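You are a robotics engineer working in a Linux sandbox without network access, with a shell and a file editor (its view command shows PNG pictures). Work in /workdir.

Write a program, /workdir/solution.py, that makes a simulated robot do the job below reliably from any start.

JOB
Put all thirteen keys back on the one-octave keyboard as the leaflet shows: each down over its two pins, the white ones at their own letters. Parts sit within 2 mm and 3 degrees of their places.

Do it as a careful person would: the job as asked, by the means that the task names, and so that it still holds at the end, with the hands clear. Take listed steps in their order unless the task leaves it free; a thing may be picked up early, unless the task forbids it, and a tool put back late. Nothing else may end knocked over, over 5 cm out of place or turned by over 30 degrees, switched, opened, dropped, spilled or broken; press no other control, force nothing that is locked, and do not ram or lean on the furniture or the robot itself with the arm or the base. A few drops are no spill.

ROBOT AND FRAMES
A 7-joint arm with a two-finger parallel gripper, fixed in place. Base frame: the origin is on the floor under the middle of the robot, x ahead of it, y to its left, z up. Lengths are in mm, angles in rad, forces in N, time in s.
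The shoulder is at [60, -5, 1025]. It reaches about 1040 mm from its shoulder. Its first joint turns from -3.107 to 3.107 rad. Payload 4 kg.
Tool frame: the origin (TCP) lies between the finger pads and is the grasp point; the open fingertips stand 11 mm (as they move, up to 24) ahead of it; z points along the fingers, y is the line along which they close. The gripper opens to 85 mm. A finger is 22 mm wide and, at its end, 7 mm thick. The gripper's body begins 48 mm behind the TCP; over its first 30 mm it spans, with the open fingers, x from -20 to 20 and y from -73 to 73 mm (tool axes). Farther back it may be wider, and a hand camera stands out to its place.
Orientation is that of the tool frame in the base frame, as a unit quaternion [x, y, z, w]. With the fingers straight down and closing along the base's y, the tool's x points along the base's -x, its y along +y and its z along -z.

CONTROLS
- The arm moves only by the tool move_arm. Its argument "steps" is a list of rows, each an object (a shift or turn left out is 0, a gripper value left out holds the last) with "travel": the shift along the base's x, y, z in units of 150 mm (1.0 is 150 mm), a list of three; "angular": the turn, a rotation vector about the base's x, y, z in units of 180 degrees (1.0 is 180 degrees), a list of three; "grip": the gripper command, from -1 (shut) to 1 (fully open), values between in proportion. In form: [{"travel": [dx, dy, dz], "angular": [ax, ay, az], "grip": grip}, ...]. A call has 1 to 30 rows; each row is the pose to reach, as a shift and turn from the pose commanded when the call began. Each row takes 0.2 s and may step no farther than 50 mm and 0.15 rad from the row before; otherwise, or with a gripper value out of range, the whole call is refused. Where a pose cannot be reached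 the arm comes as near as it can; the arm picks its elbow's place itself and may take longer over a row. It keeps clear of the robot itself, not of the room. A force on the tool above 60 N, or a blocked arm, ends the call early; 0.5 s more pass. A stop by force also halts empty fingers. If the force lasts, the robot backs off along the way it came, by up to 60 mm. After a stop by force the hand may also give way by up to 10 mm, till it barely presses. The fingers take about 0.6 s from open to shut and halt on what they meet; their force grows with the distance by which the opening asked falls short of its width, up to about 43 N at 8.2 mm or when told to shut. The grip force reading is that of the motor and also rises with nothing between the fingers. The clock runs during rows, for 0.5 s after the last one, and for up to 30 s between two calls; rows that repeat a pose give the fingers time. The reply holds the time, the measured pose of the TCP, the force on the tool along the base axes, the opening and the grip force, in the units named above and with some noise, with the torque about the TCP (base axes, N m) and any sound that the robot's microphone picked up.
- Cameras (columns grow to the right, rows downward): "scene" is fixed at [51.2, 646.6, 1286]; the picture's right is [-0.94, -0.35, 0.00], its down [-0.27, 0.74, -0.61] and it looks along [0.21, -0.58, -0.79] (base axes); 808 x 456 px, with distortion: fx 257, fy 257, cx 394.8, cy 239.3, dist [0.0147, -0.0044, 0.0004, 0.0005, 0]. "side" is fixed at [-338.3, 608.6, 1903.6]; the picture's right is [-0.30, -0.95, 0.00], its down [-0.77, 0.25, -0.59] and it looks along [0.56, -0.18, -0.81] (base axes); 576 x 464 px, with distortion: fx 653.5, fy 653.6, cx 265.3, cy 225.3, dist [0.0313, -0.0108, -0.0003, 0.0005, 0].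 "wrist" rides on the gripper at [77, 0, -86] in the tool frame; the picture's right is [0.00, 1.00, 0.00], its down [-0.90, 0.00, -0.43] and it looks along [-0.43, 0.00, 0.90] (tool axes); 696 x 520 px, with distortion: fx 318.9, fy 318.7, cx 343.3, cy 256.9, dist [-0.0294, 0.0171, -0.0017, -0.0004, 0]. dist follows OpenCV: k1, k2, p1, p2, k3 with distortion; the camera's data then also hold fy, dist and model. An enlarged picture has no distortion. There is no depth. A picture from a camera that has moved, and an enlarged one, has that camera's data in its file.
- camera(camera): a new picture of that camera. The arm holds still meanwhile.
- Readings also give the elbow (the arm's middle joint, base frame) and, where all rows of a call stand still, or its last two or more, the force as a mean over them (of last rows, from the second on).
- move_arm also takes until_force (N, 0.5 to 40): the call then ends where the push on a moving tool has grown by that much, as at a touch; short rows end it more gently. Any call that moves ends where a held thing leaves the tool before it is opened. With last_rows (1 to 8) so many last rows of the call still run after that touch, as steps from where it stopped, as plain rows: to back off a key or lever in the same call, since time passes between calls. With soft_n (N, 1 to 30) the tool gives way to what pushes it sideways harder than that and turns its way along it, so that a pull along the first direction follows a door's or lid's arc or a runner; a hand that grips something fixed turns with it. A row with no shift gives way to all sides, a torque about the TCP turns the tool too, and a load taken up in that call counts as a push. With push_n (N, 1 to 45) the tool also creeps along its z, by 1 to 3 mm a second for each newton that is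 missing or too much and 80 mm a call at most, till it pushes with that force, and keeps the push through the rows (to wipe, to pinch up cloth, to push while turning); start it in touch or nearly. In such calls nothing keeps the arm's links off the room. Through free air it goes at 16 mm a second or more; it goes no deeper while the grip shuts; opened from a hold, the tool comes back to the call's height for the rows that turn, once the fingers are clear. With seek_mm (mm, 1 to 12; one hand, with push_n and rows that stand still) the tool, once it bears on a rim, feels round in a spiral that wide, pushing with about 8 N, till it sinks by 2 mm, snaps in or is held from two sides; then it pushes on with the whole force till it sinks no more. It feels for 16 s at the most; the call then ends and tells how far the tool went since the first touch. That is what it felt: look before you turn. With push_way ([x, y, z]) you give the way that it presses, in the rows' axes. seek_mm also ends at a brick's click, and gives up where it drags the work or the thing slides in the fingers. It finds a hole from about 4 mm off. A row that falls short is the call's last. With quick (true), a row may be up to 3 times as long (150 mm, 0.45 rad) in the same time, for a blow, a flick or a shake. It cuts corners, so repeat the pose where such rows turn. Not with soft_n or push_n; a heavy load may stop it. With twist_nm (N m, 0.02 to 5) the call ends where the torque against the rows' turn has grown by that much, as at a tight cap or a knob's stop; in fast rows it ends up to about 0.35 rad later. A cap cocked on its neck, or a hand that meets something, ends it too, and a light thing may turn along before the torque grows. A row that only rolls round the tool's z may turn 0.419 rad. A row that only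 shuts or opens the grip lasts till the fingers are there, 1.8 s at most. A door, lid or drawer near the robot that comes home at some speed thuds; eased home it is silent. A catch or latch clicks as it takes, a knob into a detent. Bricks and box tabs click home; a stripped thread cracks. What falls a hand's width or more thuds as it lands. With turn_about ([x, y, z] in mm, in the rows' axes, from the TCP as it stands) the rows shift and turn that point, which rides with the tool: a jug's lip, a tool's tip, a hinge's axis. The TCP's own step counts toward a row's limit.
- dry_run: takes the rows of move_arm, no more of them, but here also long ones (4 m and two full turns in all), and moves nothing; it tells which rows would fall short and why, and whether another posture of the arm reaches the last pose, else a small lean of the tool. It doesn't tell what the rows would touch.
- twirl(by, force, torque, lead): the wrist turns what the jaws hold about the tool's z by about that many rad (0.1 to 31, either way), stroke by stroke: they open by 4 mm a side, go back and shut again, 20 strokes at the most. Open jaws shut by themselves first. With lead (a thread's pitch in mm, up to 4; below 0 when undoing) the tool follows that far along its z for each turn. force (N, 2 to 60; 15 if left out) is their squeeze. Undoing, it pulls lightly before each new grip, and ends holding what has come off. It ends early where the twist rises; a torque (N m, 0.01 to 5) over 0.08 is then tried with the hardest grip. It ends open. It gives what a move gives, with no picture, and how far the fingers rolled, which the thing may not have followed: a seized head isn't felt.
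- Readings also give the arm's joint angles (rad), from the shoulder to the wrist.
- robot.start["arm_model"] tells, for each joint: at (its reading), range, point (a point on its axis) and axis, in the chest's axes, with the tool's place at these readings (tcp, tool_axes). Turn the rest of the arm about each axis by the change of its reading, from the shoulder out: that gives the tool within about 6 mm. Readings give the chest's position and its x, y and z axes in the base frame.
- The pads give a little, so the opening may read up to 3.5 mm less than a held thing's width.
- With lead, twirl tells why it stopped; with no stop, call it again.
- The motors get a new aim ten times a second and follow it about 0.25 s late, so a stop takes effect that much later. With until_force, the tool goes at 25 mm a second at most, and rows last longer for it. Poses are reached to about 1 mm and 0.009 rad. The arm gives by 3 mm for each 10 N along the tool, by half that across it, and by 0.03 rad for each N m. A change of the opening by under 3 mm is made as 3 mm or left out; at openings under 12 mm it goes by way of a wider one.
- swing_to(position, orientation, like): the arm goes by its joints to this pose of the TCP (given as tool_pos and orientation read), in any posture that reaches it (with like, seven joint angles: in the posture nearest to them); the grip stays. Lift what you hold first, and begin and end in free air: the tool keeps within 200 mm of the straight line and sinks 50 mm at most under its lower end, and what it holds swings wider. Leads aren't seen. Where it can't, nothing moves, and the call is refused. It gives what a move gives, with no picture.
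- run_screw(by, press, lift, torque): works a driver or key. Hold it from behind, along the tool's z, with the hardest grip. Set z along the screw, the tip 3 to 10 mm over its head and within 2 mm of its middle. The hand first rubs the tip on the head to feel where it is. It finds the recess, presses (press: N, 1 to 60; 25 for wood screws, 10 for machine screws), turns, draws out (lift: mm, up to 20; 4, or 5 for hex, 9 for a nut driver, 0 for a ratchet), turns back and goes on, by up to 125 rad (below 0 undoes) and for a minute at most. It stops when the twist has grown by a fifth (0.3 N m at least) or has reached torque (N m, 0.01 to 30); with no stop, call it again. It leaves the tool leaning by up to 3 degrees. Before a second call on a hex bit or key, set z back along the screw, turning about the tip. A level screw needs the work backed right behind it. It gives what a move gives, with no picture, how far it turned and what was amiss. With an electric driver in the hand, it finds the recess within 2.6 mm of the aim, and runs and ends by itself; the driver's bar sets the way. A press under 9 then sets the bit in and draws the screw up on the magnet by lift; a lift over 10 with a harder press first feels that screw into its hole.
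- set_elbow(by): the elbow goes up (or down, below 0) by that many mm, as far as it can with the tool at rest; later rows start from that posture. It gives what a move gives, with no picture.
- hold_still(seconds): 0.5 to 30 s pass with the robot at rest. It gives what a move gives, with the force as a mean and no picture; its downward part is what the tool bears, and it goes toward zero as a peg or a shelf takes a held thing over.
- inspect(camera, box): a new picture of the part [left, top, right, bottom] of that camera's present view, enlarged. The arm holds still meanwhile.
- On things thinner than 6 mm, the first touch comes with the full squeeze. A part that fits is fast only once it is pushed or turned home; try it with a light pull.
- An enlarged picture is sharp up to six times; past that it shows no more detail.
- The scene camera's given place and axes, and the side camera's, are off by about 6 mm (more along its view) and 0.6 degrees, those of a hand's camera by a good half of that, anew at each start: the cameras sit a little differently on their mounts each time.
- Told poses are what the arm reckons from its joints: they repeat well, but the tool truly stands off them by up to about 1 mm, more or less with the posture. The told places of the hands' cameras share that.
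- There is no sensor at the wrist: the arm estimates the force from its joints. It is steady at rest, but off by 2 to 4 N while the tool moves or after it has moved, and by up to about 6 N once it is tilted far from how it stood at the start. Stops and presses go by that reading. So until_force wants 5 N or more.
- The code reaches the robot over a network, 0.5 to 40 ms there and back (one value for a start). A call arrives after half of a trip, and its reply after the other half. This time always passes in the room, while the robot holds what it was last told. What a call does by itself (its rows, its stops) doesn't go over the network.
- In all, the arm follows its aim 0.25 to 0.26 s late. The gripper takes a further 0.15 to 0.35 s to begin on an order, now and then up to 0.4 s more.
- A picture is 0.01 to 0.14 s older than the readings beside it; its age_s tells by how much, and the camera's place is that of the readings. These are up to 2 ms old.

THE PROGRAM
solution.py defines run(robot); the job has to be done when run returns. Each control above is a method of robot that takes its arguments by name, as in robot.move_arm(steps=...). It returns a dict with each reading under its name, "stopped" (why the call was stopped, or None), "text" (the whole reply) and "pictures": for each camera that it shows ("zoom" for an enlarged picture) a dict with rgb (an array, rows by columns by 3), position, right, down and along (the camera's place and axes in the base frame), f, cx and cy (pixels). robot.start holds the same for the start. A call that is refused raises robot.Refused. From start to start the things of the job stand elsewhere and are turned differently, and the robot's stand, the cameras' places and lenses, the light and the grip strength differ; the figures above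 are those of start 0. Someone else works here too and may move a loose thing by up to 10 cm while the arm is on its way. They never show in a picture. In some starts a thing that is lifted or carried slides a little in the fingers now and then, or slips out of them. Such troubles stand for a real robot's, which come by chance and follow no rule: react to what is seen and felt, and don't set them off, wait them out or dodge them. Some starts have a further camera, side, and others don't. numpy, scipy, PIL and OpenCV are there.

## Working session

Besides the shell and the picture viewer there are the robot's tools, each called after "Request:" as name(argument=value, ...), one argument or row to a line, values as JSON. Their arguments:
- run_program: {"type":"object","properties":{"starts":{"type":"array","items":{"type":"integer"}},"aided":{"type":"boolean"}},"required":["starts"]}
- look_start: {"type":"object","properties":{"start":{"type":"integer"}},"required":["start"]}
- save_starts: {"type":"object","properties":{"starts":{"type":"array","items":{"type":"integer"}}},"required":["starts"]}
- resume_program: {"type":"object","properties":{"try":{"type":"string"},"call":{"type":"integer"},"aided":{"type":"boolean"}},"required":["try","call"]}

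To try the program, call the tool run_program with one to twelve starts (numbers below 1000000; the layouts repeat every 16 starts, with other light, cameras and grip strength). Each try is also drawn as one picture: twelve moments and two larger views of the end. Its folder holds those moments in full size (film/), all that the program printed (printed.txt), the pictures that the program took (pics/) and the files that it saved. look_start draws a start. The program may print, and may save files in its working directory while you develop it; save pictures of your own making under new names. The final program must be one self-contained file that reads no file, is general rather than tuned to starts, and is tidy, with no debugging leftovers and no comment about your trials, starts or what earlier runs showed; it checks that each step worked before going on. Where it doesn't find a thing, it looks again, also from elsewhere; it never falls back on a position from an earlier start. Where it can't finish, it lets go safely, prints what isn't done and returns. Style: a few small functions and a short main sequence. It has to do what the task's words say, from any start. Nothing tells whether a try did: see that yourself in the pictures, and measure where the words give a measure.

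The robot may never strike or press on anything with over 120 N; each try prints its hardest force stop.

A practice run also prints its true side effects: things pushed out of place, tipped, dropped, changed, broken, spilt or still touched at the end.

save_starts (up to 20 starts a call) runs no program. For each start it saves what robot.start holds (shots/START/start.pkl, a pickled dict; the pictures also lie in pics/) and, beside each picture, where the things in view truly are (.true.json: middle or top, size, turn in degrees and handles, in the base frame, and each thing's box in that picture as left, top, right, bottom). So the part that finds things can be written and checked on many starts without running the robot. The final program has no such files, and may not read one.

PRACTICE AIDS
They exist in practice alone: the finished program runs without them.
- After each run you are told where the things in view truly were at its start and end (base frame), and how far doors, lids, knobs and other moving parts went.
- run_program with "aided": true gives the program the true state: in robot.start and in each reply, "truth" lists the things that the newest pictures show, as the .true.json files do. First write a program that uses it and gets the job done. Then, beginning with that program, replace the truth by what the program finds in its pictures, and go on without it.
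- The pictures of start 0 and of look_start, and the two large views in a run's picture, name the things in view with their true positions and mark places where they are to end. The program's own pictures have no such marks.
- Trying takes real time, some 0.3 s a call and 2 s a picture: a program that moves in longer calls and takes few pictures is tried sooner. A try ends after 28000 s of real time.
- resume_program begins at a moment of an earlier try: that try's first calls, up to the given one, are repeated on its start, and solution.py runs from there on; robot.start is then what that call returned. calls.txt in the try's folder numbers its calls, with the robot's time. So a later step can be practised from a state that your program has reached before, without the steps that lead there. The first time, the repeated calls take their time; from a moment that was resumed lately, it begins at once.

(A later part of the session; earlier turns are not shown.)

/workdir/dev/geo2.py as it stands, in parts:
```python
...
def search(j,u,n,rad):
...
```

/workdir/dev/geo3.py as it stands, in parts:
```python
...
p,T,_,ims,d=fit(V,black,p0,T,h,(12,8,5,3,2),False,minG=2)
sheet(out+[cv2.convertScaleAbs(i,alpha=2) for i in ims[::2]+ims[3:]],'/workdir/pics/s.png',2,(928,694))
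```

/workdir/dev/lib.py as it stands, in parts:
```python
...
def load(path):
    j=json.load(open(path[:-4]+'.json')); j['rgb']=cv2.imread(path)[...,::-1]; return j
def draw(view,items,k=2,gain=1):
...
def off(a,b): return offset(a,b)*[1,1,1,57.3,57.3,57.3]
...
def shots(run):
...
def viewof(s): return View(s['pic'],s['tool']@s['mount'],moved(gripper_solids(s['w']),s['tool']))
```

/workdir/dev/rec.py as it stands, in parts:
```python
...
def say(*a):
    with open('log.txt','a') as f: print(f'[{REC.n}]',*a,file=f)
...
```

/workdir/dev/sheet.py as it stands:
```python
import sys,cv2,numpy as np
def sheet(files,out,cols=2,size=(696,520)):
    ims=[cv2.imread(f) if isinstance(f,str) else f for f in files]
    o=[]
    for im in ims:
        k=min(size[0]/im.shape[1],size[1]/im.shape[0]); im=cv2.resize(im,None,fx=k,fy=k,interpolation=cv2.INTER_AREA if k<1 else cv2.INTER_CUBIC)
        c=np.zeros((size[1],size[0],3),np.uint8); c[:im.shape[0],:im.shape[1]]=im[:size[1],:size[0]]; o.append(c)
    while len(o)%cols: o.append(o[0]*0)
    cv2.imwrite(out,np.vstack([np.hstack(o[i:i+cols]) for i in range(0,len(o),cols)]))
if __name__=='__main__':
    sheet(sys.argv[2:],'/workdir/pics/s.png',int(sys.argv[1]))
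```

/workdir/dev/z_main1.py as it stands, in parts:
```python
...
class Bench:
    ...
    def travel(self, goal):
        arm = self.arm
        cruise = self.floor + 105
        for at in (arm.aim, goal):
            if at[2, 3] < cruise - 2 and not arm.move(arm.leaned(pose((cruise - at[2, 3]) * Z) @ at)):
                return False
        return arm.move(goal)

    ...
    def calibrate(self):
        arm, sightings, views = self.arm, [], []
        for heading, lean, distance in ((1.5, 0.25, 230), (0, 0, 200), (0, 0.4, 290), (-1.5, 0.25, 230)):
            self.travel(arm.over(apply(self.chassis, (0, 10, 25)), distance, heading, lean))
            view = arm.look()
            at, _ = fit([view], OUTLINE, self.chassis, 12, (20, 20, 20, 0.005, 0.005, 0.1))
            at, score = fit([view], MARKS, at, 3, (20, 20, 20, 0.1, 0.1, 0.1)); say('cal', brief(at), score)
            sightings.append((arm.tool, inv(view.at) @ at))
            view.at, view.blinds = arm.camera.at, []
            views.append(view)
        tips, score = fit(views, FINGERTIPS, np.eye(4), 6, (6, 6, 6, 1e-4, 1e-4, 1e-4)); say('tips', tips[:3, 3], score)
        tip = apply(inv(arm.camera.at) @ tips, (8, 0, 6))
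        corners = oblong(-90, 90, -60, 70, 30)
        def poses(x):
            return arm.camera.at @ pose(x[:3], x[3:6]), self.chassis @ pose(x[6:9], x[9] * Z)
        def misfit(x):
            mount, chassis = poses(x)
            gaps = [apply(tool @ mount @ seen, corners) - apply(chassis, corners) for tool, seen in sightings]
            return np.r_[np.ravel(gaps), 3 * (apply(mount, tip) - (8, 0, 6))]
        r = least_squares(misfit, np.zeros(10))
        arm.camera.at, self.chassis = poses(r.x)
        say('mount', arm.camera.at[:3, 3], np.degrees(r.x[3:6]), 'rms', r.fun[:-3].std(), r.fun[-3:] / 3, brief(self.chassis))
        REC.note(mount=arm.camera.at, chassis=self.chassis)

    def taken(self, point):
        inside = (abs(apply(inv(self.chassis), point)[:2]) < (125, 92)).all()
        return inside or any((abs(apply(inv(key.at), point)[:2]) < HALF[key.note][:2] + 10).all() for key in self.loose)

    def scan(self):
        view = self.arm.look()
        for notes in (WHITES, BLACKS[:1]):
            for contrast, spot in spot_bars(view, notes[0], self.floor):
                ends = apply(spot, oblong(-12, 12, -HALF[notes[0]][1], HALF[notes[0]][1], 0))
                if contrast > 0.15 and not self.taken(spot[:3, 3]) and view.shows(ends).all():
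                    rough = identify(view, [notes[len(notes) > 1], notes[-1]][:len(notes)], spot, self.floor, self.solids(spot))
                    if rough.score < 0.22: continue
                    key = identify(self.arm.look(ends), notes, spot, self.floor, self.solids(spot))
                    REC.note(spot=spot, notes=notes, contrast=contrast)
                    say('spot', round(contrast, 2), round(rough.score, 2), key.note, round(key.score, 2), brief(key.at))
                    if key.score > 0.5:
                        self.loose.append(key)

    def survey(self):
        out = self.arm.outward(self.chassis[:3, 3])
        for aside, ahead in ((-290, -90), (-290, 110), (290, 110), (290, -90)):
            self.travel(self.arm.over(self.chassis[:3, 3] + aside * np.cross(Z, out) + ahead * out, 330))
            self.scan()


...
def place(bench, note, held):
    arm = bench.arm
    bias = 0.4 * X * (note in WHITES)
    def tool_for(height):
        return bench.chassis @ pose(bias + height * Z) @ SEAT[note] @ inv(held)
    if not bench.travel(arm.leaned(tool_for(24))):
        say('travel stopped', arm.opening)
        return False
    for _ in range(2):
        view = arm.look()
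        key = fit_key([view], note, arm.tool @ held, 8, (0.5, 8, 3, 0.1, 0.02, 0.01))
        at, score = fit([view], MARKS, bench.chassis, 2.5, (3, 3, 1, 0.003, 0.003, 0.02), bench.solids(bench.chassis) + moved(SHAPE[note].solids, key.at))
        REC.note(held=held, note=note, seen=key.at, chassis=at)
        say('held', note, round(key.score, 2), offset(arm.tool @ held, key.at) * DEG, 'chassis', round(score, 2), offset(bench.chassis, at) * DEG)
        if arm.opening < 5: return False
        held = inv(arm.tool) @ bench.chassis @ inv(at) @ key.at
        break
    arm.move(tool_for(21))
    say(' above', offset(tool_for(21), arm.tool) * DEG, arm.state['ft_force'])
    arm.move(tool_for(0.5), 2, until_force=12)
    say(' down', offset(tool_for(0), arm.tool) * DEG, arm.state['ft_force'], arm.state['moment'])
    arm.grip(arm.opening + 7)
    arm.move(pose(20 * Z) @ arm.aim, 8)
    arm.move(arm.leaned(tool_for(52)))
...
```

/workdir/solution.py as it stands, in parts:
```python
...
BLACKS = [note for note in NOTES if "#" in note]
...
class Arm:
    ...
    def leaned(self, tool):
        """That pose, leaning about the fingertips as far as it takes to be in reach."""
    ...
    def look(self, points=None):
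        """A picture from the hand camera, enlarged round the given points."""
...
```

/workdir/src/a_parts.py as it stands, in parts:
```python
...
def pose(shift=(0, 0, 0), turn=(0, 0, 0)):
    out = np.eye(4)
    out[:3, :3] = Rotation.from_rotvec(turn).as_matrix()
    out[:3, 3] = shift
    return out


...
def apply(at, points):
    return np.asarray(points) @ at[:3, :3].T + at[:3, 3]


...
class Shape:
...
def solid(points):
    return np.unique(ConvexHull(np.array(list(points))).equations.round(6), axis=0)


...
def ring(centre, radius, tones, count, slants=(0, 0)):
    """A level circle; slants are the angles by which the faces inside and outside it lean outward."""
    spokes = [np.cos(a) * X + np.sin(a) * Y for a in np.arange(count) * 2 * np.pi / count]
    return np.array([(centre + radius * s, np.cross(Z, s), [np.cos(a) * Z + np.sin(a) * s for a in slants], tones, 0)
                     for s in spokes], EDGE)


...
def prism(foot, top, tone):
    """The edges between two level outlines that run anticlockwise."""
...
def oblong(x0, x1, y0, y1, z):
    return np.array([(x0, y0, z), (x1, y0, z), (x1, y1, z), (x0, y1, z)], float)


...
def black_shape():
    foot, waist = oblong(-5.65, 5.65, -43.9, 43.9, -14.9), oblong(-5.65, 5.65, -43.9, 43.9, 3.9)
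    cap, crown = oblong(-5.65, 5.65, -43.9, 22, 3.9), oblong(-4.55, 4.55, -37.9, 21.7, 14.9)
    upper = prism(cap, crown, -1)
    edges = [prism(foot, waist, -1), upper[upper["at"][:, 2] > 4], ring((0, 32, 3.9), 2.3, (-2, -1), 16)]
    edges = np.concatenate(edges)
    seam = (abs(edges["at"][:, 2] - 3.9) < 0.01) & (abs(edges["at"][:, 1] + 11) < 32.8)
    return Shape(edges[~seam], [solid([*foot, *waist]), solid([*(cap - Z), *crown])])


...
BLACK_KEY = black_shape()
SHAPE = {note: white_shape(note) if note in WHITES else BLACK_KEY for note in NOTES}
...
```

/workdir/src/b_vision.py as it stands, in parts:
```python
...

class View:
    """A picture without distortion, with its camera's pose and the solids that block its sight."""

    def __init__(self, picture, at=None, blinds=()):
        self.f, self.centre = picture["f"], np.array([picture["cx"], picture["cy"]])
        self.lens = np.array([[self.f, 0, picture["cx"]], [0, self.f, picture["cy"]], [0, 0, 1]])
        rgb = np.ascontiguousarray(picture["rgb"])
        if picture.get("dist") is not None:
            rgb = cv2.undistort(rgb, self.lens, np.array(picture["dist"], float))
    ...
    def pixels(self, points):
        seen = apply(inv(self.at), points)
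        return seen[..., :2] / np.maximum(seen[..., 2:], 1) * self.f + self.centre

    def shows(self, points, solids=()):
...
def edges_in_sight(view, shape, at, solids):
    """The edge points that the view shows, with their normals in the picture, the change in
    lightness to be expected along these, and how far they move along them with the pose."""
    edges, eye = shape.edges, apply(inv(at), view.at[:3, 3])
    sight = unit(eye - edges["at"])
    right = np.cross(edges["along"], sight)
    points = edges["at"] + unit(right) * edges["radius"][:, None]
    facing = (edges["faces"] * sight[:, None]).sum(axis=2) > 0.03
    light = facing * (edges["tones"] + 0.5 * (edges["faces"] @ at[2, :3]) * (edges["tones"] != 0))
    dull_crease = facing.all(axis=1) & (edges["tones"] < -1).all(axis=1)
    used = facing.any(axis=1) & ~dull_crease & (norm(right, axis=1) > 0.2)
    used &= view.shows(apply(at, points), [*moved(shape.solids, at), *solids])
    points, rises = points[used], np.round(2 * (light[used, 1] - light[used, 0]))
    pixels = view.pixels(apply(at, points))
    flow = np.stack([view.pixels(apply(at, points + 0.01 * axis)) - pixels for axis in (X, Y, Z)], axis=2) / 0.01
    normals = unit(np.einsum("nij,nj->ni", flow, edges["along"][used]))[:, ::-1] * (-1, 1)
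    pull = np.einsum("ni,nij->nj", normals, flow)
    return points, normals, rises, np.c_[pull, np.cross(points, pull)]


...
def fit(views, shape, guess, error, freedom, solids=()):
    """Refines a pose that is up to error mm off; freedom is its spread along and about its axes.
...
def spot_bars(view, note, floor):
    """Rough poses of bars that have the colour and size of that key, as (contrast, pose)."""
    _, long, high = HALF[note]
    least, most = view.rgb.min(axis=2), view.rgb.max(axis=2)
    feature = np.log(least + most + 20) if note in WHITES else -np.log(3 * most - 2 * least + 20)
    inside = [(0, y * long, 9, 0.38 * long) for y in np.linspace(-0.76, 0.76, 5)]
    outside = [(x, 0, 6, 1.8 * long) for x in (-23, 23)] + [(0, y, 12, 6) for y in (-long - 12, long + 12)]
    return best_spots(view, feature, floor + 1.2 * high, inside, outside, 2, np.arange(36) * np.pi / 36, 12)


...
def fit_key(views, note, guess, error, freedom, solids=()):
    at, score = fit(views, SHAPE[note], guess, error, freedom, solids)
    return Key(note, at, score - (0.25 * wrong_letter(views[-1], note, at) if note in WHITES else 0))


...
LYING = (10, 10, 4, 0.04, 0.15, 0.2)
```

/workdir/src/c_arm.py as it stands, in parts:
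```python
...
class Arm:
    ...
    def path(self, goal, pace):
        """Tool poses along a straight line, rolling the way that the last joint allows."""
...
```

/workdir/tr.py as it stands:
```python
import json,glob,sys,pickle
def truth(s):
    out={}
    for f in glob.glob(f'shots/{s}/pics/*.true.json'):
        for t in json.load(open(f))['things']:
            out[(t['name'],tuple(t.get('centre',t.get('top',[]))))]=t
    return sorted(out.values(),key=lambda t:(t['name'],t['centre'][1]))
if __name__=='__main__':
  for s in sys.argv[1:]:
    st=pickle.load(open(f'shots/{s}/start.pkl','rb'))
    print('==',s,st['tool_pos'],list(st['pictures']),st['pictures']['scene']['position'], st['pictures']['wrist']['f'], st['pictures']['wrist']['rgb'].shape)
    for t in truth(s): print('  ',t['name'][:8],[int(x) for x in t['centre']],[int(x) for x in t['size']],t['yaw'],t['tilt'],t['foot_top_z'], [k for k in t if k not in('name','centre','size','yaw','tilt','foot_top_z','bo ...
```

```bash
cd /workdir/dev && cat > show.py <<'E'
from lib import *
# usage: show.py cols run:call,call ...
ims=[]
for a in sys.argv[2:]:
    run,calls=a.split(':'); S={s['call']:s for s in shots(run)}
    for c in calls.split(','):
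        s=S[min(S,key=lambda k:abs(k-int(c)))]; v=viewof(s); it=[]
        for k in ('seen','placed'):
            if k in s and s[k] is not None: it.append((SHAPE[s['note']],s[k]))
        v.rgb=255*(v.rgb/255)**0.7
        im=draw(v,it,1); cv2.putText(im,f"{run}:{s['call']}",(5,15),0,.5,(0,255,255),1); ims.append(im)
sheet(ims,'/workdir/pics/s.png',int(sys.argv[1]),(620,462))
E
python3 show.py 3 008_start1:218,226,233 008_start2:230,238,245
```

```text
(no output)
```

View /workdir/pics/s.png

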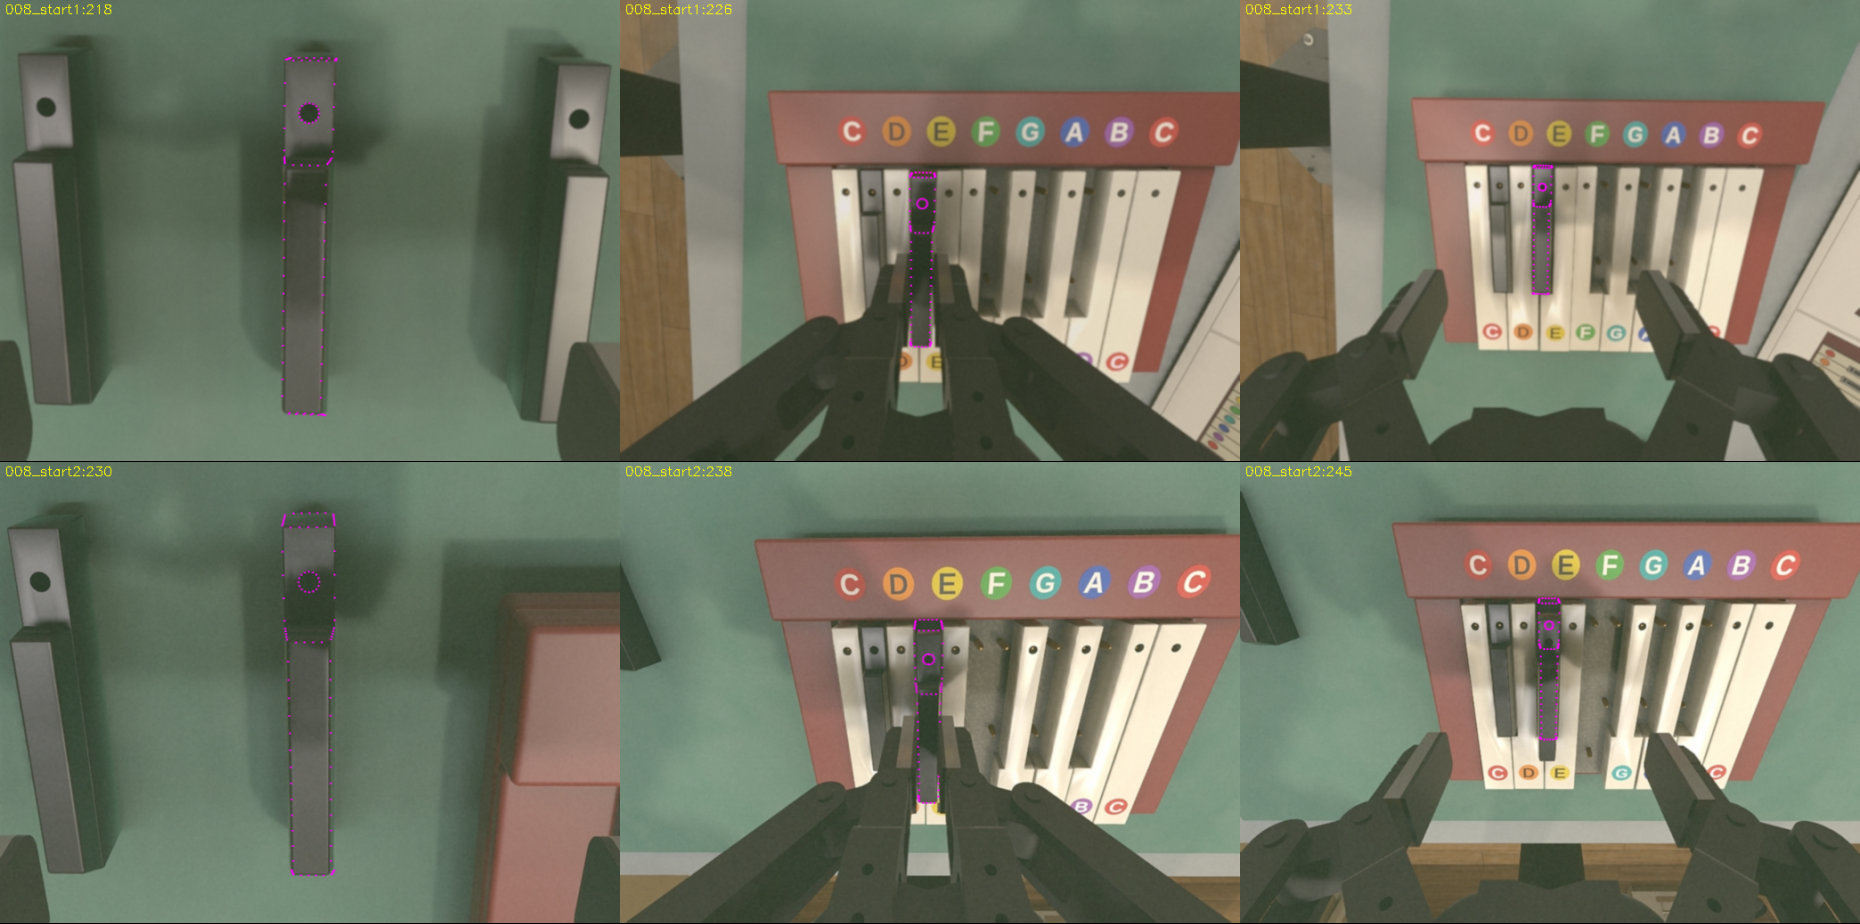

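```bash
cd /workdir/dev && cat > t_black.py <<'E'
from lib import *
D=[]
for run in ['007_start0']+[f'008_start{n}' for n in (1,2,3,4,8,11)]:
    for s in shots(run):
        if 'spot' in s and s['notes']==['C#'] or 'hover' in s and s['note']=='C#':
            g=s.get('spot',s.get('hover')); T=[t for t in s['truth'] if t['name']=='black key' and norm(np.array(t['centre'])-g[:3,3])<16]
            if T: D.append((run,s,pose((*T[0]['centre'][:2],s['ch'][2,3]+15),np.radians(T[0]['yaw'])*Z)))
pickle.dump(D,open('black.pkl','wb')); print(len(D))
ims=[]
for run,s,T in D[::5][:12]:
    v=viewof(s); at,sc=fit([v],BLACK_KEY,T,2,(3,3,.3,.001,.001,.03)); v.rgb=255*(v.rgb/255)**.6
    im=draw(v,[(BLACK_KEY,at)],2); u=v.pixels(apply(at,BLACK_KEY.edges['at']))*2; a=(u.min(0)-20).astype(int).clip(0); b=(u.max(0)+20).astype(int); ims.append(im[a[1]:b[1],a[0]:b[0]])
sheet(ims,'/workdir/pics/s.png',6,(330,600))
E
python3 t_black.py
```

```text
70
```

View /workdir/pics/s.png

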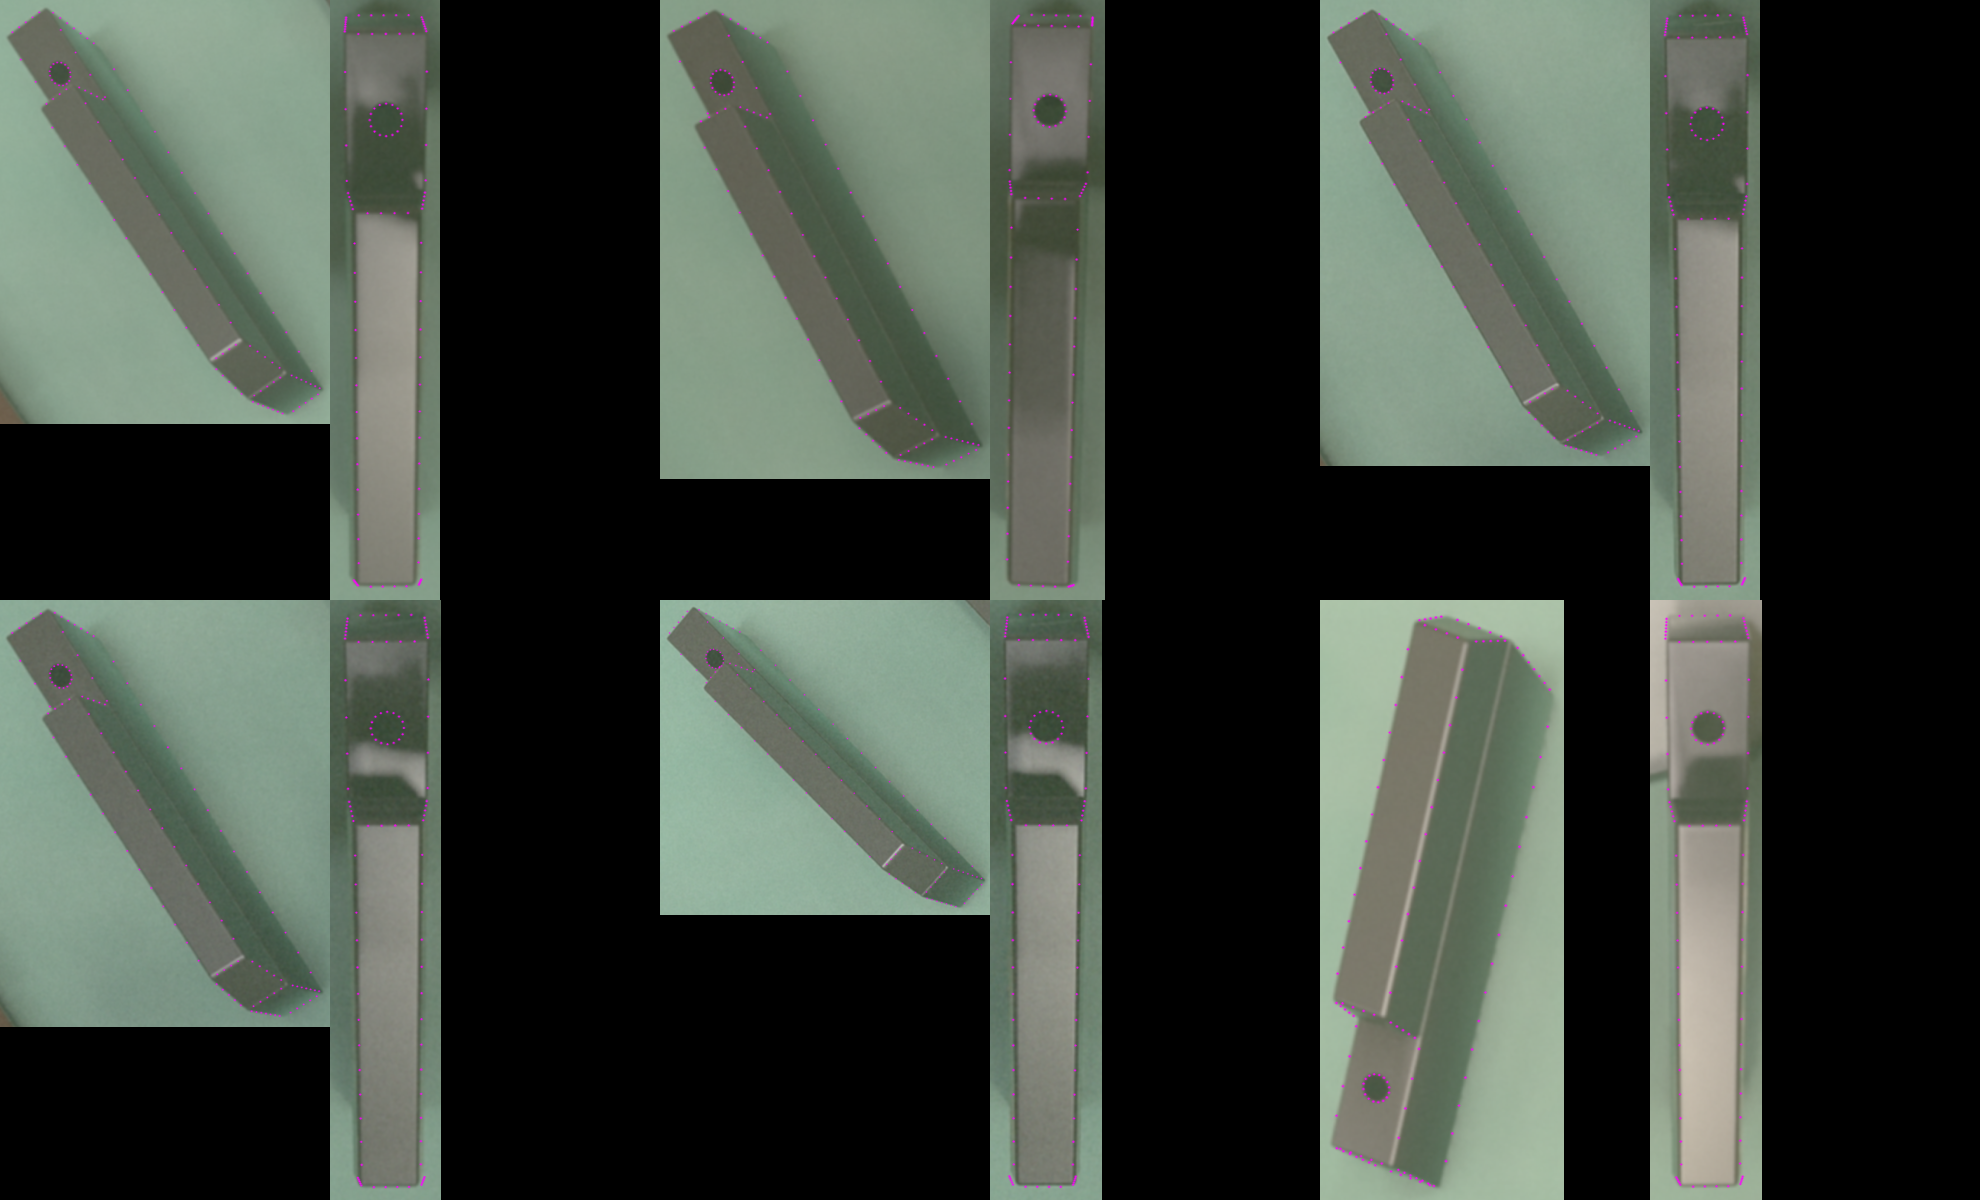

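```bash
cd /workdir && python3 - <<'E'
p='src/b_vision.py'; s=open(p).read()
s=s.replace(".sum(axis=2) > 0.03",".sum(axis=2) > GRAZING").replace("(norm(right, axis=1) > 0.2)","(norm(right, axis=1) > 0.45)").replace("class View:","GRAZING = 0.2  # glossy faces seen more flatly than this only mirror their background\n\n\nclass View:")
open(p,'w').write(s)
E
cd dev && cat > t_black2.py <<'E'
import lib
from lib import *
D=pickle.load(open('black.pkl','rb'))
def bs(w=5.65,cw=4.55,cf=37.9,cr=21.7,ct=14.9,l=43.9,wz=3.9):
    foot, waist = oblong(-w, w, -l, l, -14.9), oblong(-w, w, -l, l, wz)
    cap, crown = oblong(-w, w, -l, 22, wz), oblong(-cw, cw, -cf, cr, ct)
    upper = prism(cap, crown, -1)
    edges = np.concatenate([prism(foot, waist, -1), upper[upper["at"][:, 2] > wz+.1], ring((0, 32, 3.9), 2.3, (-2, -1), 16)])
    seam = (abs(edges["at"][:, 2] - wz) < 0.01) & (abs(edges["at"][:, 1] + 11) < 32.6)
    return Shape(edges[~seam], [solid([*foot, *waist]), solid([*(cap - Z), *crown])])
V=[viewof(s) for _,s,_ in D]; hov=np.array(['hover' in s for _,s,_ in D])
def ev(tag,sh):
    R=[]
    for v,(run,s,T) in zip(V,D):
        at,sc=fit([v],sh,T,3,LYING); R.append([*off(T,at),sc])
    R=np.array(R); print(tag,'\n  hover',R[hov].mean(0),R[hov].std(0),'\n  survey',R[~hov].mean(0),R[~hov].std(0))
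if __name__=='__main__':
  for g in (.03,.1,.2,.3): lib.GRAZING=g; ev(g,bs())
  lib.GRAZING=.2
  for kw in (dict(cw=4.4),dict(cw=4.4,cf=37.6),dict(cw=4.4,cf=37.6,w=5.55),dict(cw=4.3,cf=37.6,w=5.5,l=43.7,cr=21.5),dict(cf=37.5)): ev(kw,bs(**kw))
E
python3 t_black2.py
```

```text
0.03 
  hover [ 0.16 -0.44 -0.45 -0.36 -0.3   0.1   0.79] [0.54 0.54 0.66 0.97 1.42 0.31 0.1 ] 
  survey [ 0.15 -0.01 -0.35 -0.34 -0.02  0.14  0.86] [0.86 0.71 0.86 0.82 0.97 0.36 0.07]
0.1 
  hover [ 0.16  0.1   0.62  0.59 -0.08  0.11  0.79] [0.54 0.55 0.54 0.45 0.52 0.3  0.09] 
  survey [ 0.19  0.01 -0.43 -0.61 -0.24  0.11  0.89] [0.91 0.68 0.72 0.65 0.89 0.36 0.06]
0.2 
  hover [ 0.18  0.19  0.84  0.81 -0.06  0.12  0.81] [0.54 0.65 0.71 0.66 0.5  0.31 0.1 ] 
  survey [ 0.17  0.01 -0.37 -0.67 -0.21  0.1   0.92] [0.88 0.69 0.96 0.75 0.98 0.34 0.05]
0.3 
  hover [ 0.17  0.33  1.08  0.96 -0.02  0.11  0.81] [0.55 0.63 0.73 0.66 0.51 0.3  0.09] 
  survey [ 0.11  0.07 -0.3  -0.46  0.07  0.05  0.91] [0.85 0.91 1.16 0.93 1.04 0.36 0.06]
{'cw': 4.4} 
  hover [ 0.19  0.08  0.65  0.66 -0.49  0.1   0.75] [0.62 0.63 0.63 0.57 1.31 0.46 0.12] 
  survey [ 0.14 -0.02  0.04 -0.6  -0.26  0.14  0.91] [0.85 0.71 1.   0.72 0.85 0.34 0.05]
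{'cw': 4.4, 'cf': 37.6} 
  hover [ 0.21  0.14  1.08  0.46 -0.58  0.13  0.72] [0.53 0.66 0.7  0.59 1.4  0.45 0.11] 
  survey [ 0.09  0.05  0.12 -0.21 -0.27  0.14  0.91] [0.89 0.66 1.08 0.68 0.87 0.36 0.05]
{'cw': 4.4, 'cf': 37.6, 'w': 5.55} 
  hover [ 0.15  0.15  1.09  0.47 -0.14  0.03  0.73] [0.57 0.66 0.7  0.61 1.28 0.37 0.1 ] 
  survey [ 0.06  0.03  0.23 -0.19 -0.21  0.13  0.91] [0.88 0.7  1.11 0.7  0.86 0.36 0.05]
{'cw': 4.3, 'cf': 37.6, 'w': 5.5, 'l': 43.7, 'cr': 21.5} 
  hover [ 0.24  0.03  0.75 -0.07 -0.8   0.12  0.8 ] [0.55 0.61 0.59 0.61 1.6  0.42 0.09] 
  survey [ 0.09 -0.19  1.21 -0.63 -0.17  0.11  0.88] [0.88 0.86 1.18 0.9  0.68 0.39 0.06]
{'cf': 37.5} 
  hover [ 0.17  0.26  1.4   0.52 -0.03  0.12  0.82] [0.56 0.68 0.75 0.65 0.46 0.3  0.09] 
  survey [ 0.11  0.06 -0.12 -0.12 -0.17  0.15  0.91] [0.9  0.66 0.84 0.53 0.98 0.35 0.06]
```

```bash
cd /workdir/dev && cat > t.py <<'E'
from t_black2 import *
lib.GRAZING=.12
for kw in (dict(cw=4.6,cf=37.7),dict(cw=4.65,cf=37.6),dict(cw=4.7,cf=37.5),dict(cw=4.65,cf=37.6,l=43.8),dict(cw=4.65,cf=37.6,w=5.7,cr=21.8),dict(cw=4.65,cf=37.6,w=5.6,cr=21.6)): ev(kw,bs(**kw))
sh=bs(cw=4.65,cf=37.6); R=[]
for i,(run,s,T) in enumerate(D):
    if hov[i]:
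        J=[j for j in range(len(D)) if not hov[j] and D[j][0]==run and norm(D[j][2][:3,3]-T[:3,3])<2]
        if J: at,sc=fit([V[J[0]],V[i]],sh,T,3,LYING); R.append([*off(T,at),sc])
R=np.array(R); print('both',R.mean(0),R.std(0))
E
python3 t.py
```

```text
{'cw': 4.6, 'cf': 37.7} 
  hover [0.16 0.17 0.99 0.53 0.   0.11 0.82] [0.54 0.52 0.55 0.48 0.39 0.28 0.07] 
  survey [ 0.21  0.03 -0.43 -0.45 -0.39  0.14  0.89] [0.93 0.67 0.84 0.68 1.06 0.39 0.06]
{'cw': 4.65, 'cf': 37.6} 
  hover [0.16 0.13 1.03 0.41 0.02 0.11 0.82] [0.55 0.52 0.51 0.48 0.31 0.28 0.07] 
  survey [ 0.19  0.05 -0.34 -0.32 -0.37  0.18  0.85] [0.93 0.66 0.82 0.56 1.12 0.38 0.08]
{'cw': 4.7, 'cf': 37.5} 
  hover [0.16 0.02 0.94 0.16 0.02 0.11 0.83] [0.56 0.51 0.53 0.45 0.29 0.28 0.07] 
  survey [ 0.22  0.02 -0.08 -0.17 -0.47  0.24  0.79] [0.91 0.67 0.76 0.46 1.41 0.41 0.08]
{'cw': 4.65, 'cf': 37.6, 'l': 43.8} 
  hover [0.16 0.19 1.13 0.47 0.03 0.1  0.84] [0.55 0.47 0.44 0.4  0.29 0.28 0.07] 
  survey [ 0.22 -0.04 -0.04 -0.52 -0.4   0.16  0.85] [0.89 0.66 0.85 0.62 1.15 0.4  0.08]
{'cw': 4.65, 'cf': 37.6, 'w': 5.7, 'cr': 21.8} 
  hover [0.15 0.14 1.1  0.56 0.07 0.11 0.82] [0.56 0.49 0.53 0.53 0.26 0.28 0.07] 
  survey [ 0.16  0.11 -0.48 -0.23 -0.39  0.17  0.85] [0.98 0.68 0.92 0.51 1.08 0.39 0.08]
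{'cw': 4.65, 'cf': 37.6, 'w': 5.6, 'cr': 21.6} 
  hover [ 0.18  0.07  0.88  0.16 -0.05  0.1   0.81] [0.54 0.49 0.52 0.49 0.34 0.28 0.07] 
  survey [ 0.22  0.02 -0.2  -0.33 -0.42  0.2   0.85] [0.91 0.66 0.78 0.65 1.14 0.41 0.07]
both [ 0.17 -0.04  0.59 -0.04  0.11  0.13  0.76] [0.69 0.63 0.87 0.61 0.74 0.31 0.12]
```

```bash
cd /workdir && sed -i 's/^GRAZING = 0.2 /GRAZING = 0.12 /' src/b_vision.py && sed -i 's/-5.65, 5.65/-5.6, 5.6/g; s/oblong(-4.55, 4.55, -37.9, 21.7, 14.9)/oblong(-4.6, 4.6, -37.7, 21.6, 14.9)/' src/a_parts.py && cd dev && python3 show.py 3 008_start2:12,27,35,52 008_start3:30,48 && python3 - <<'E'
import os,sys; os.chdir('/workdir'); sys.path.insert(0,'.')
from tr import truth
import numpy as np
for s in range(16):
    T=truth(s); ch=[t for t in T if 'chassis' in t['name']][0]; m=[t for t in T if 'mat' in t['name']]
    c=np.array(ch['centre'][:2]); o=(c-[60,-5]); o=o/np.linalg.norm(o); t=np.array([-o[1],o[0]])
    K=np.array([k['centre'][:2] for k in T if k['name'].endswith(' key')])
    P=np.c_[(K-c)@t,(K-c)@o]; r=np.linalg.norm(K-[60,-5],axis=1); b=np.degrees(np.arctan2(K[:,1]+5,K[:,0]-60)-np.arctan2(o[1],o[0]))
    out=f"{s} n{len(K)} rc {np.linalg.norm(c-[60,-5]):.0f} t {P[:,0].min():.0f} {P[:,0].max():.0f} out {P[:,1].min():.0f} {P[:,1].max():.0f} r {r.min():.0f} {r.max():.0f} b {b.min():.0f} {b.max():.0f}"
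    if m:
        a=np.radians(m[0]['yaw']); R=np.array([[np.cos(a),np.sin(a)],[-np.sin(a),np.cos(a)]]); Q=(K-m[0]['centre'][:2])@R.T
        out+=f" | mat: ch {(R@(c-m[0]['centre'][:2])).round()} {ch['yaw']-m[0]['yaw']:.0f} keys {Q.min(0).round()} {Q.max(0).round()}"
    print(out)
E
```

```text
0 n13 rc 632 t -365 408 out -97 80 r 564 753 b -34 37 | mat: ch [-1. 18.] 0 keys [-412.  -88.] [359.  84.]
1 n13 rc 631 t -296 353 out -101 89 r 558 783 b -29 32 | mat: ch [23. 16.] 101 keys [-325.  -65.] [325.  84.]
2 n13 rc 632 t -323 410 out -92 73 r 569 761 b -31 34 | mat: ch [ 0. 18.] 0 keys [-409.  -65.] [325.  84.]
3 n13 rc 521 t -318 427 out -108 88 r 455 715 b -38 37 | mat: ch [-0. 18.] 0 keys [-431.  -66.] [326.  86.]
4 n13 rc 446 t -370 339 out -72 108 r 413 607 b -44 42
5 n13 rc 589 t -384 302 out -79 127 r 546 761 b -36 31 | mat: ch [-17. -17.] -83 keys [-325. -109.] [361.  86.]
6 n13 rc 520 t -351 296 out -50 152 r 531 716 b -37 29 | mat: ch [-30. -45.] 91 keys [-325.  -65.] [325.  85.]
7 n13 rc 628 t -340 348 out -140 94 r 558 783 b -35 31 | mat: ch [18. 13.] -86 keys [-325. -100.] [368.  84.]
8 n13 rc 527 t -331 359 out -110 70 r 462 658 b -35 41 | mat: ch [-1. 18.] 0 keys [-367.  -67.] [325.  83.]
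9 n13 rc 595 t -307 367 out -48 103 r 569 778 b -29 32 | mat: ch [ 18. -18.] -97 keys [-348.  -65.] [325.  84.]
10 n13 rc 632 t -370 320 out -100 80 r 564 753 b -33 31 | mat: ch [-1. 18.] 0 keys [-325.  -65.] [366.  84.]
11 n13 rc 485 t -375 324 out -102 121 r 474 675 b -44 35 | mat: ch [ -2. -29.] 65 keys [-325. -117.] [376.  84.]
12 n13 rc 623 t -329 350 out -109 77 r 557 742 b -31 34
13 n13 rc 474 t -367 328 out -129 79 r 418 623 b -47 39 | mat: ch [-1. 18.] 0 keys [-325.  -93.] [373.  85.]
14 n13 rc 475 t -406 305 out -66 151 r 474 690 b -45 34 | mat: ch [-35. -41.] 89 keys [-339. -101.] [375.  84.]
15 n13 rc 587 t -365 400 out -174 102 r 505 728 b -34 44 | mat: ch [ 0. 17.] 0 keys [-421.  -98.] [355.  83.]
```

View /workdir/pics/s.png

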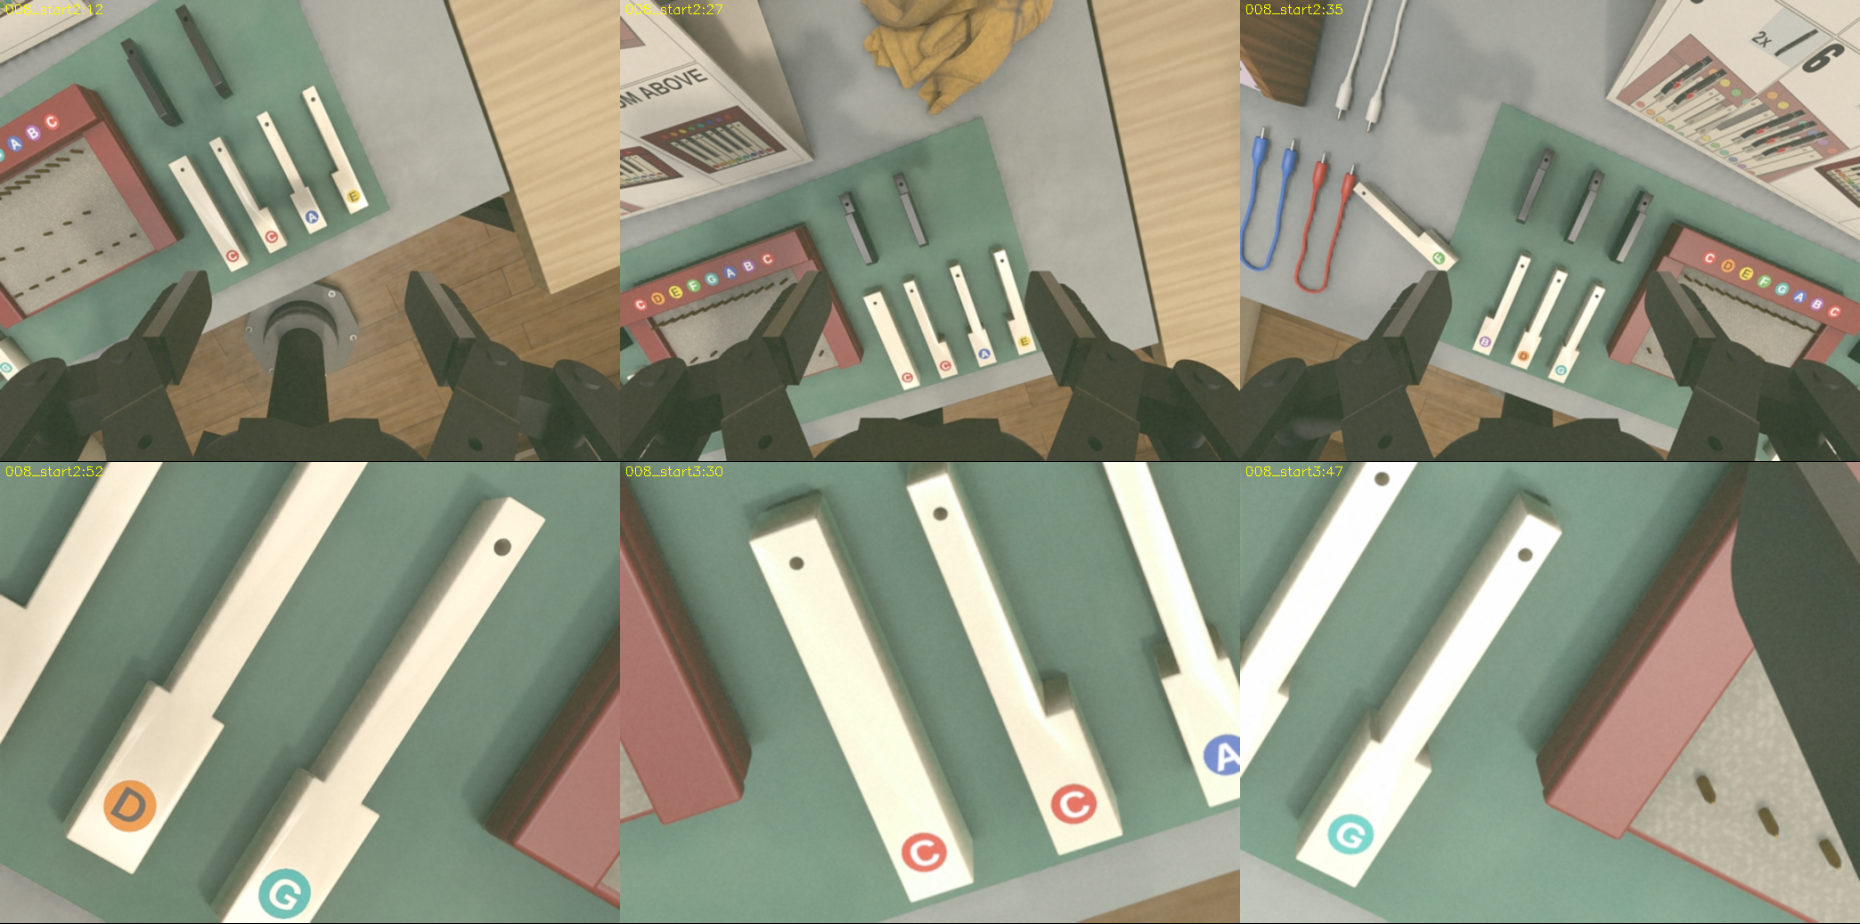

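```bash
cd /workdir && python3 - <<'E'
p='dev/z_main1.py'; s=open(p).read()
s=s.replace("contrast > 0.15 and not self.taken(spot[:3, 3]) and view.shows(ends).all()","not self.taken(spot[:3, 3])")
s=s.replace("if rough.score < 0.22: continue","if rough.score < (0.3 if len(notes) > 1 else 0.5): continue")
s=s.replace("if key.score > 0.5:","if key.score > 0.58:")
s=s.replace("((-290, -90), (-290, 110), (290, 110), (290, -90))","((-270, -60), (-270, 90), (270, -60), (270, 90))").replace("ahead * out, 330","ahead * out, 350")
s=s.replace("bench.travel(arm.leaned(tool_for(24)))","bench.travel(arm.leaned(tool_for(25) @ pose(10 * X)))")
s=s.replace("""        view = arm.look()
        key = fit_key([view], note, arm.tool @ held, 8,""","""        view = arm.look()
        zoom = arm.look(apply(arm.tool @ held, SHAPE[note].edges['at'])) if note in BLACKS else view
        key = fit_key([zoom], note, arm.tool @ held, 5,""")
s=s.replace("        if arm.opening < 5: return False\n","        say(' width', arm.opening, arm.state['finger_force'])\n        if arm.opening < 5: return False\n")
open(p,'w').write(s)
p='src/b_vision.py'; s=open(p).read()
s=s.replace("np.arange(36) * np.pi / 36, 12)","np.arange(36) * np.pi / 36, 30)")
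open(p,'w').write(s)
E
cat src/[a-c]_*.py dev/z_main1.py dev/rec.py > solution.py && python3 -c "import solution"; cat > dev/odd.py <<'E'
import sys,re,glob
for d in sorted(glob.glob(f'/workdir/runs/{sys.argv[1]}*')):
    print('==',d[14:])
    for l in open(d+'/log.txt'):
        b=re.findall(r'\[([^\]]*)\]',l); big=lambda i,t: max(abs(float(x)) for x in b[i].split())>t
        if (' held ' in l and '#' not in l[:12] and len(b)>2 and (big(1,2.6) or big(2,1.5))) or (' hover ' in l and (big(2,3) or float(re.findall(r' (-?\d\.\d+) \[',l)[0])<.5)) or (' down ' in l and big(1,8)) or 'missing' in l or 'travel stopped' in l or re.search(r'closed \d\.',l) or ('# move' in l and 'changed by as much' not in l): print(l.strip()[:170])
E
```

```text
(no output)
```

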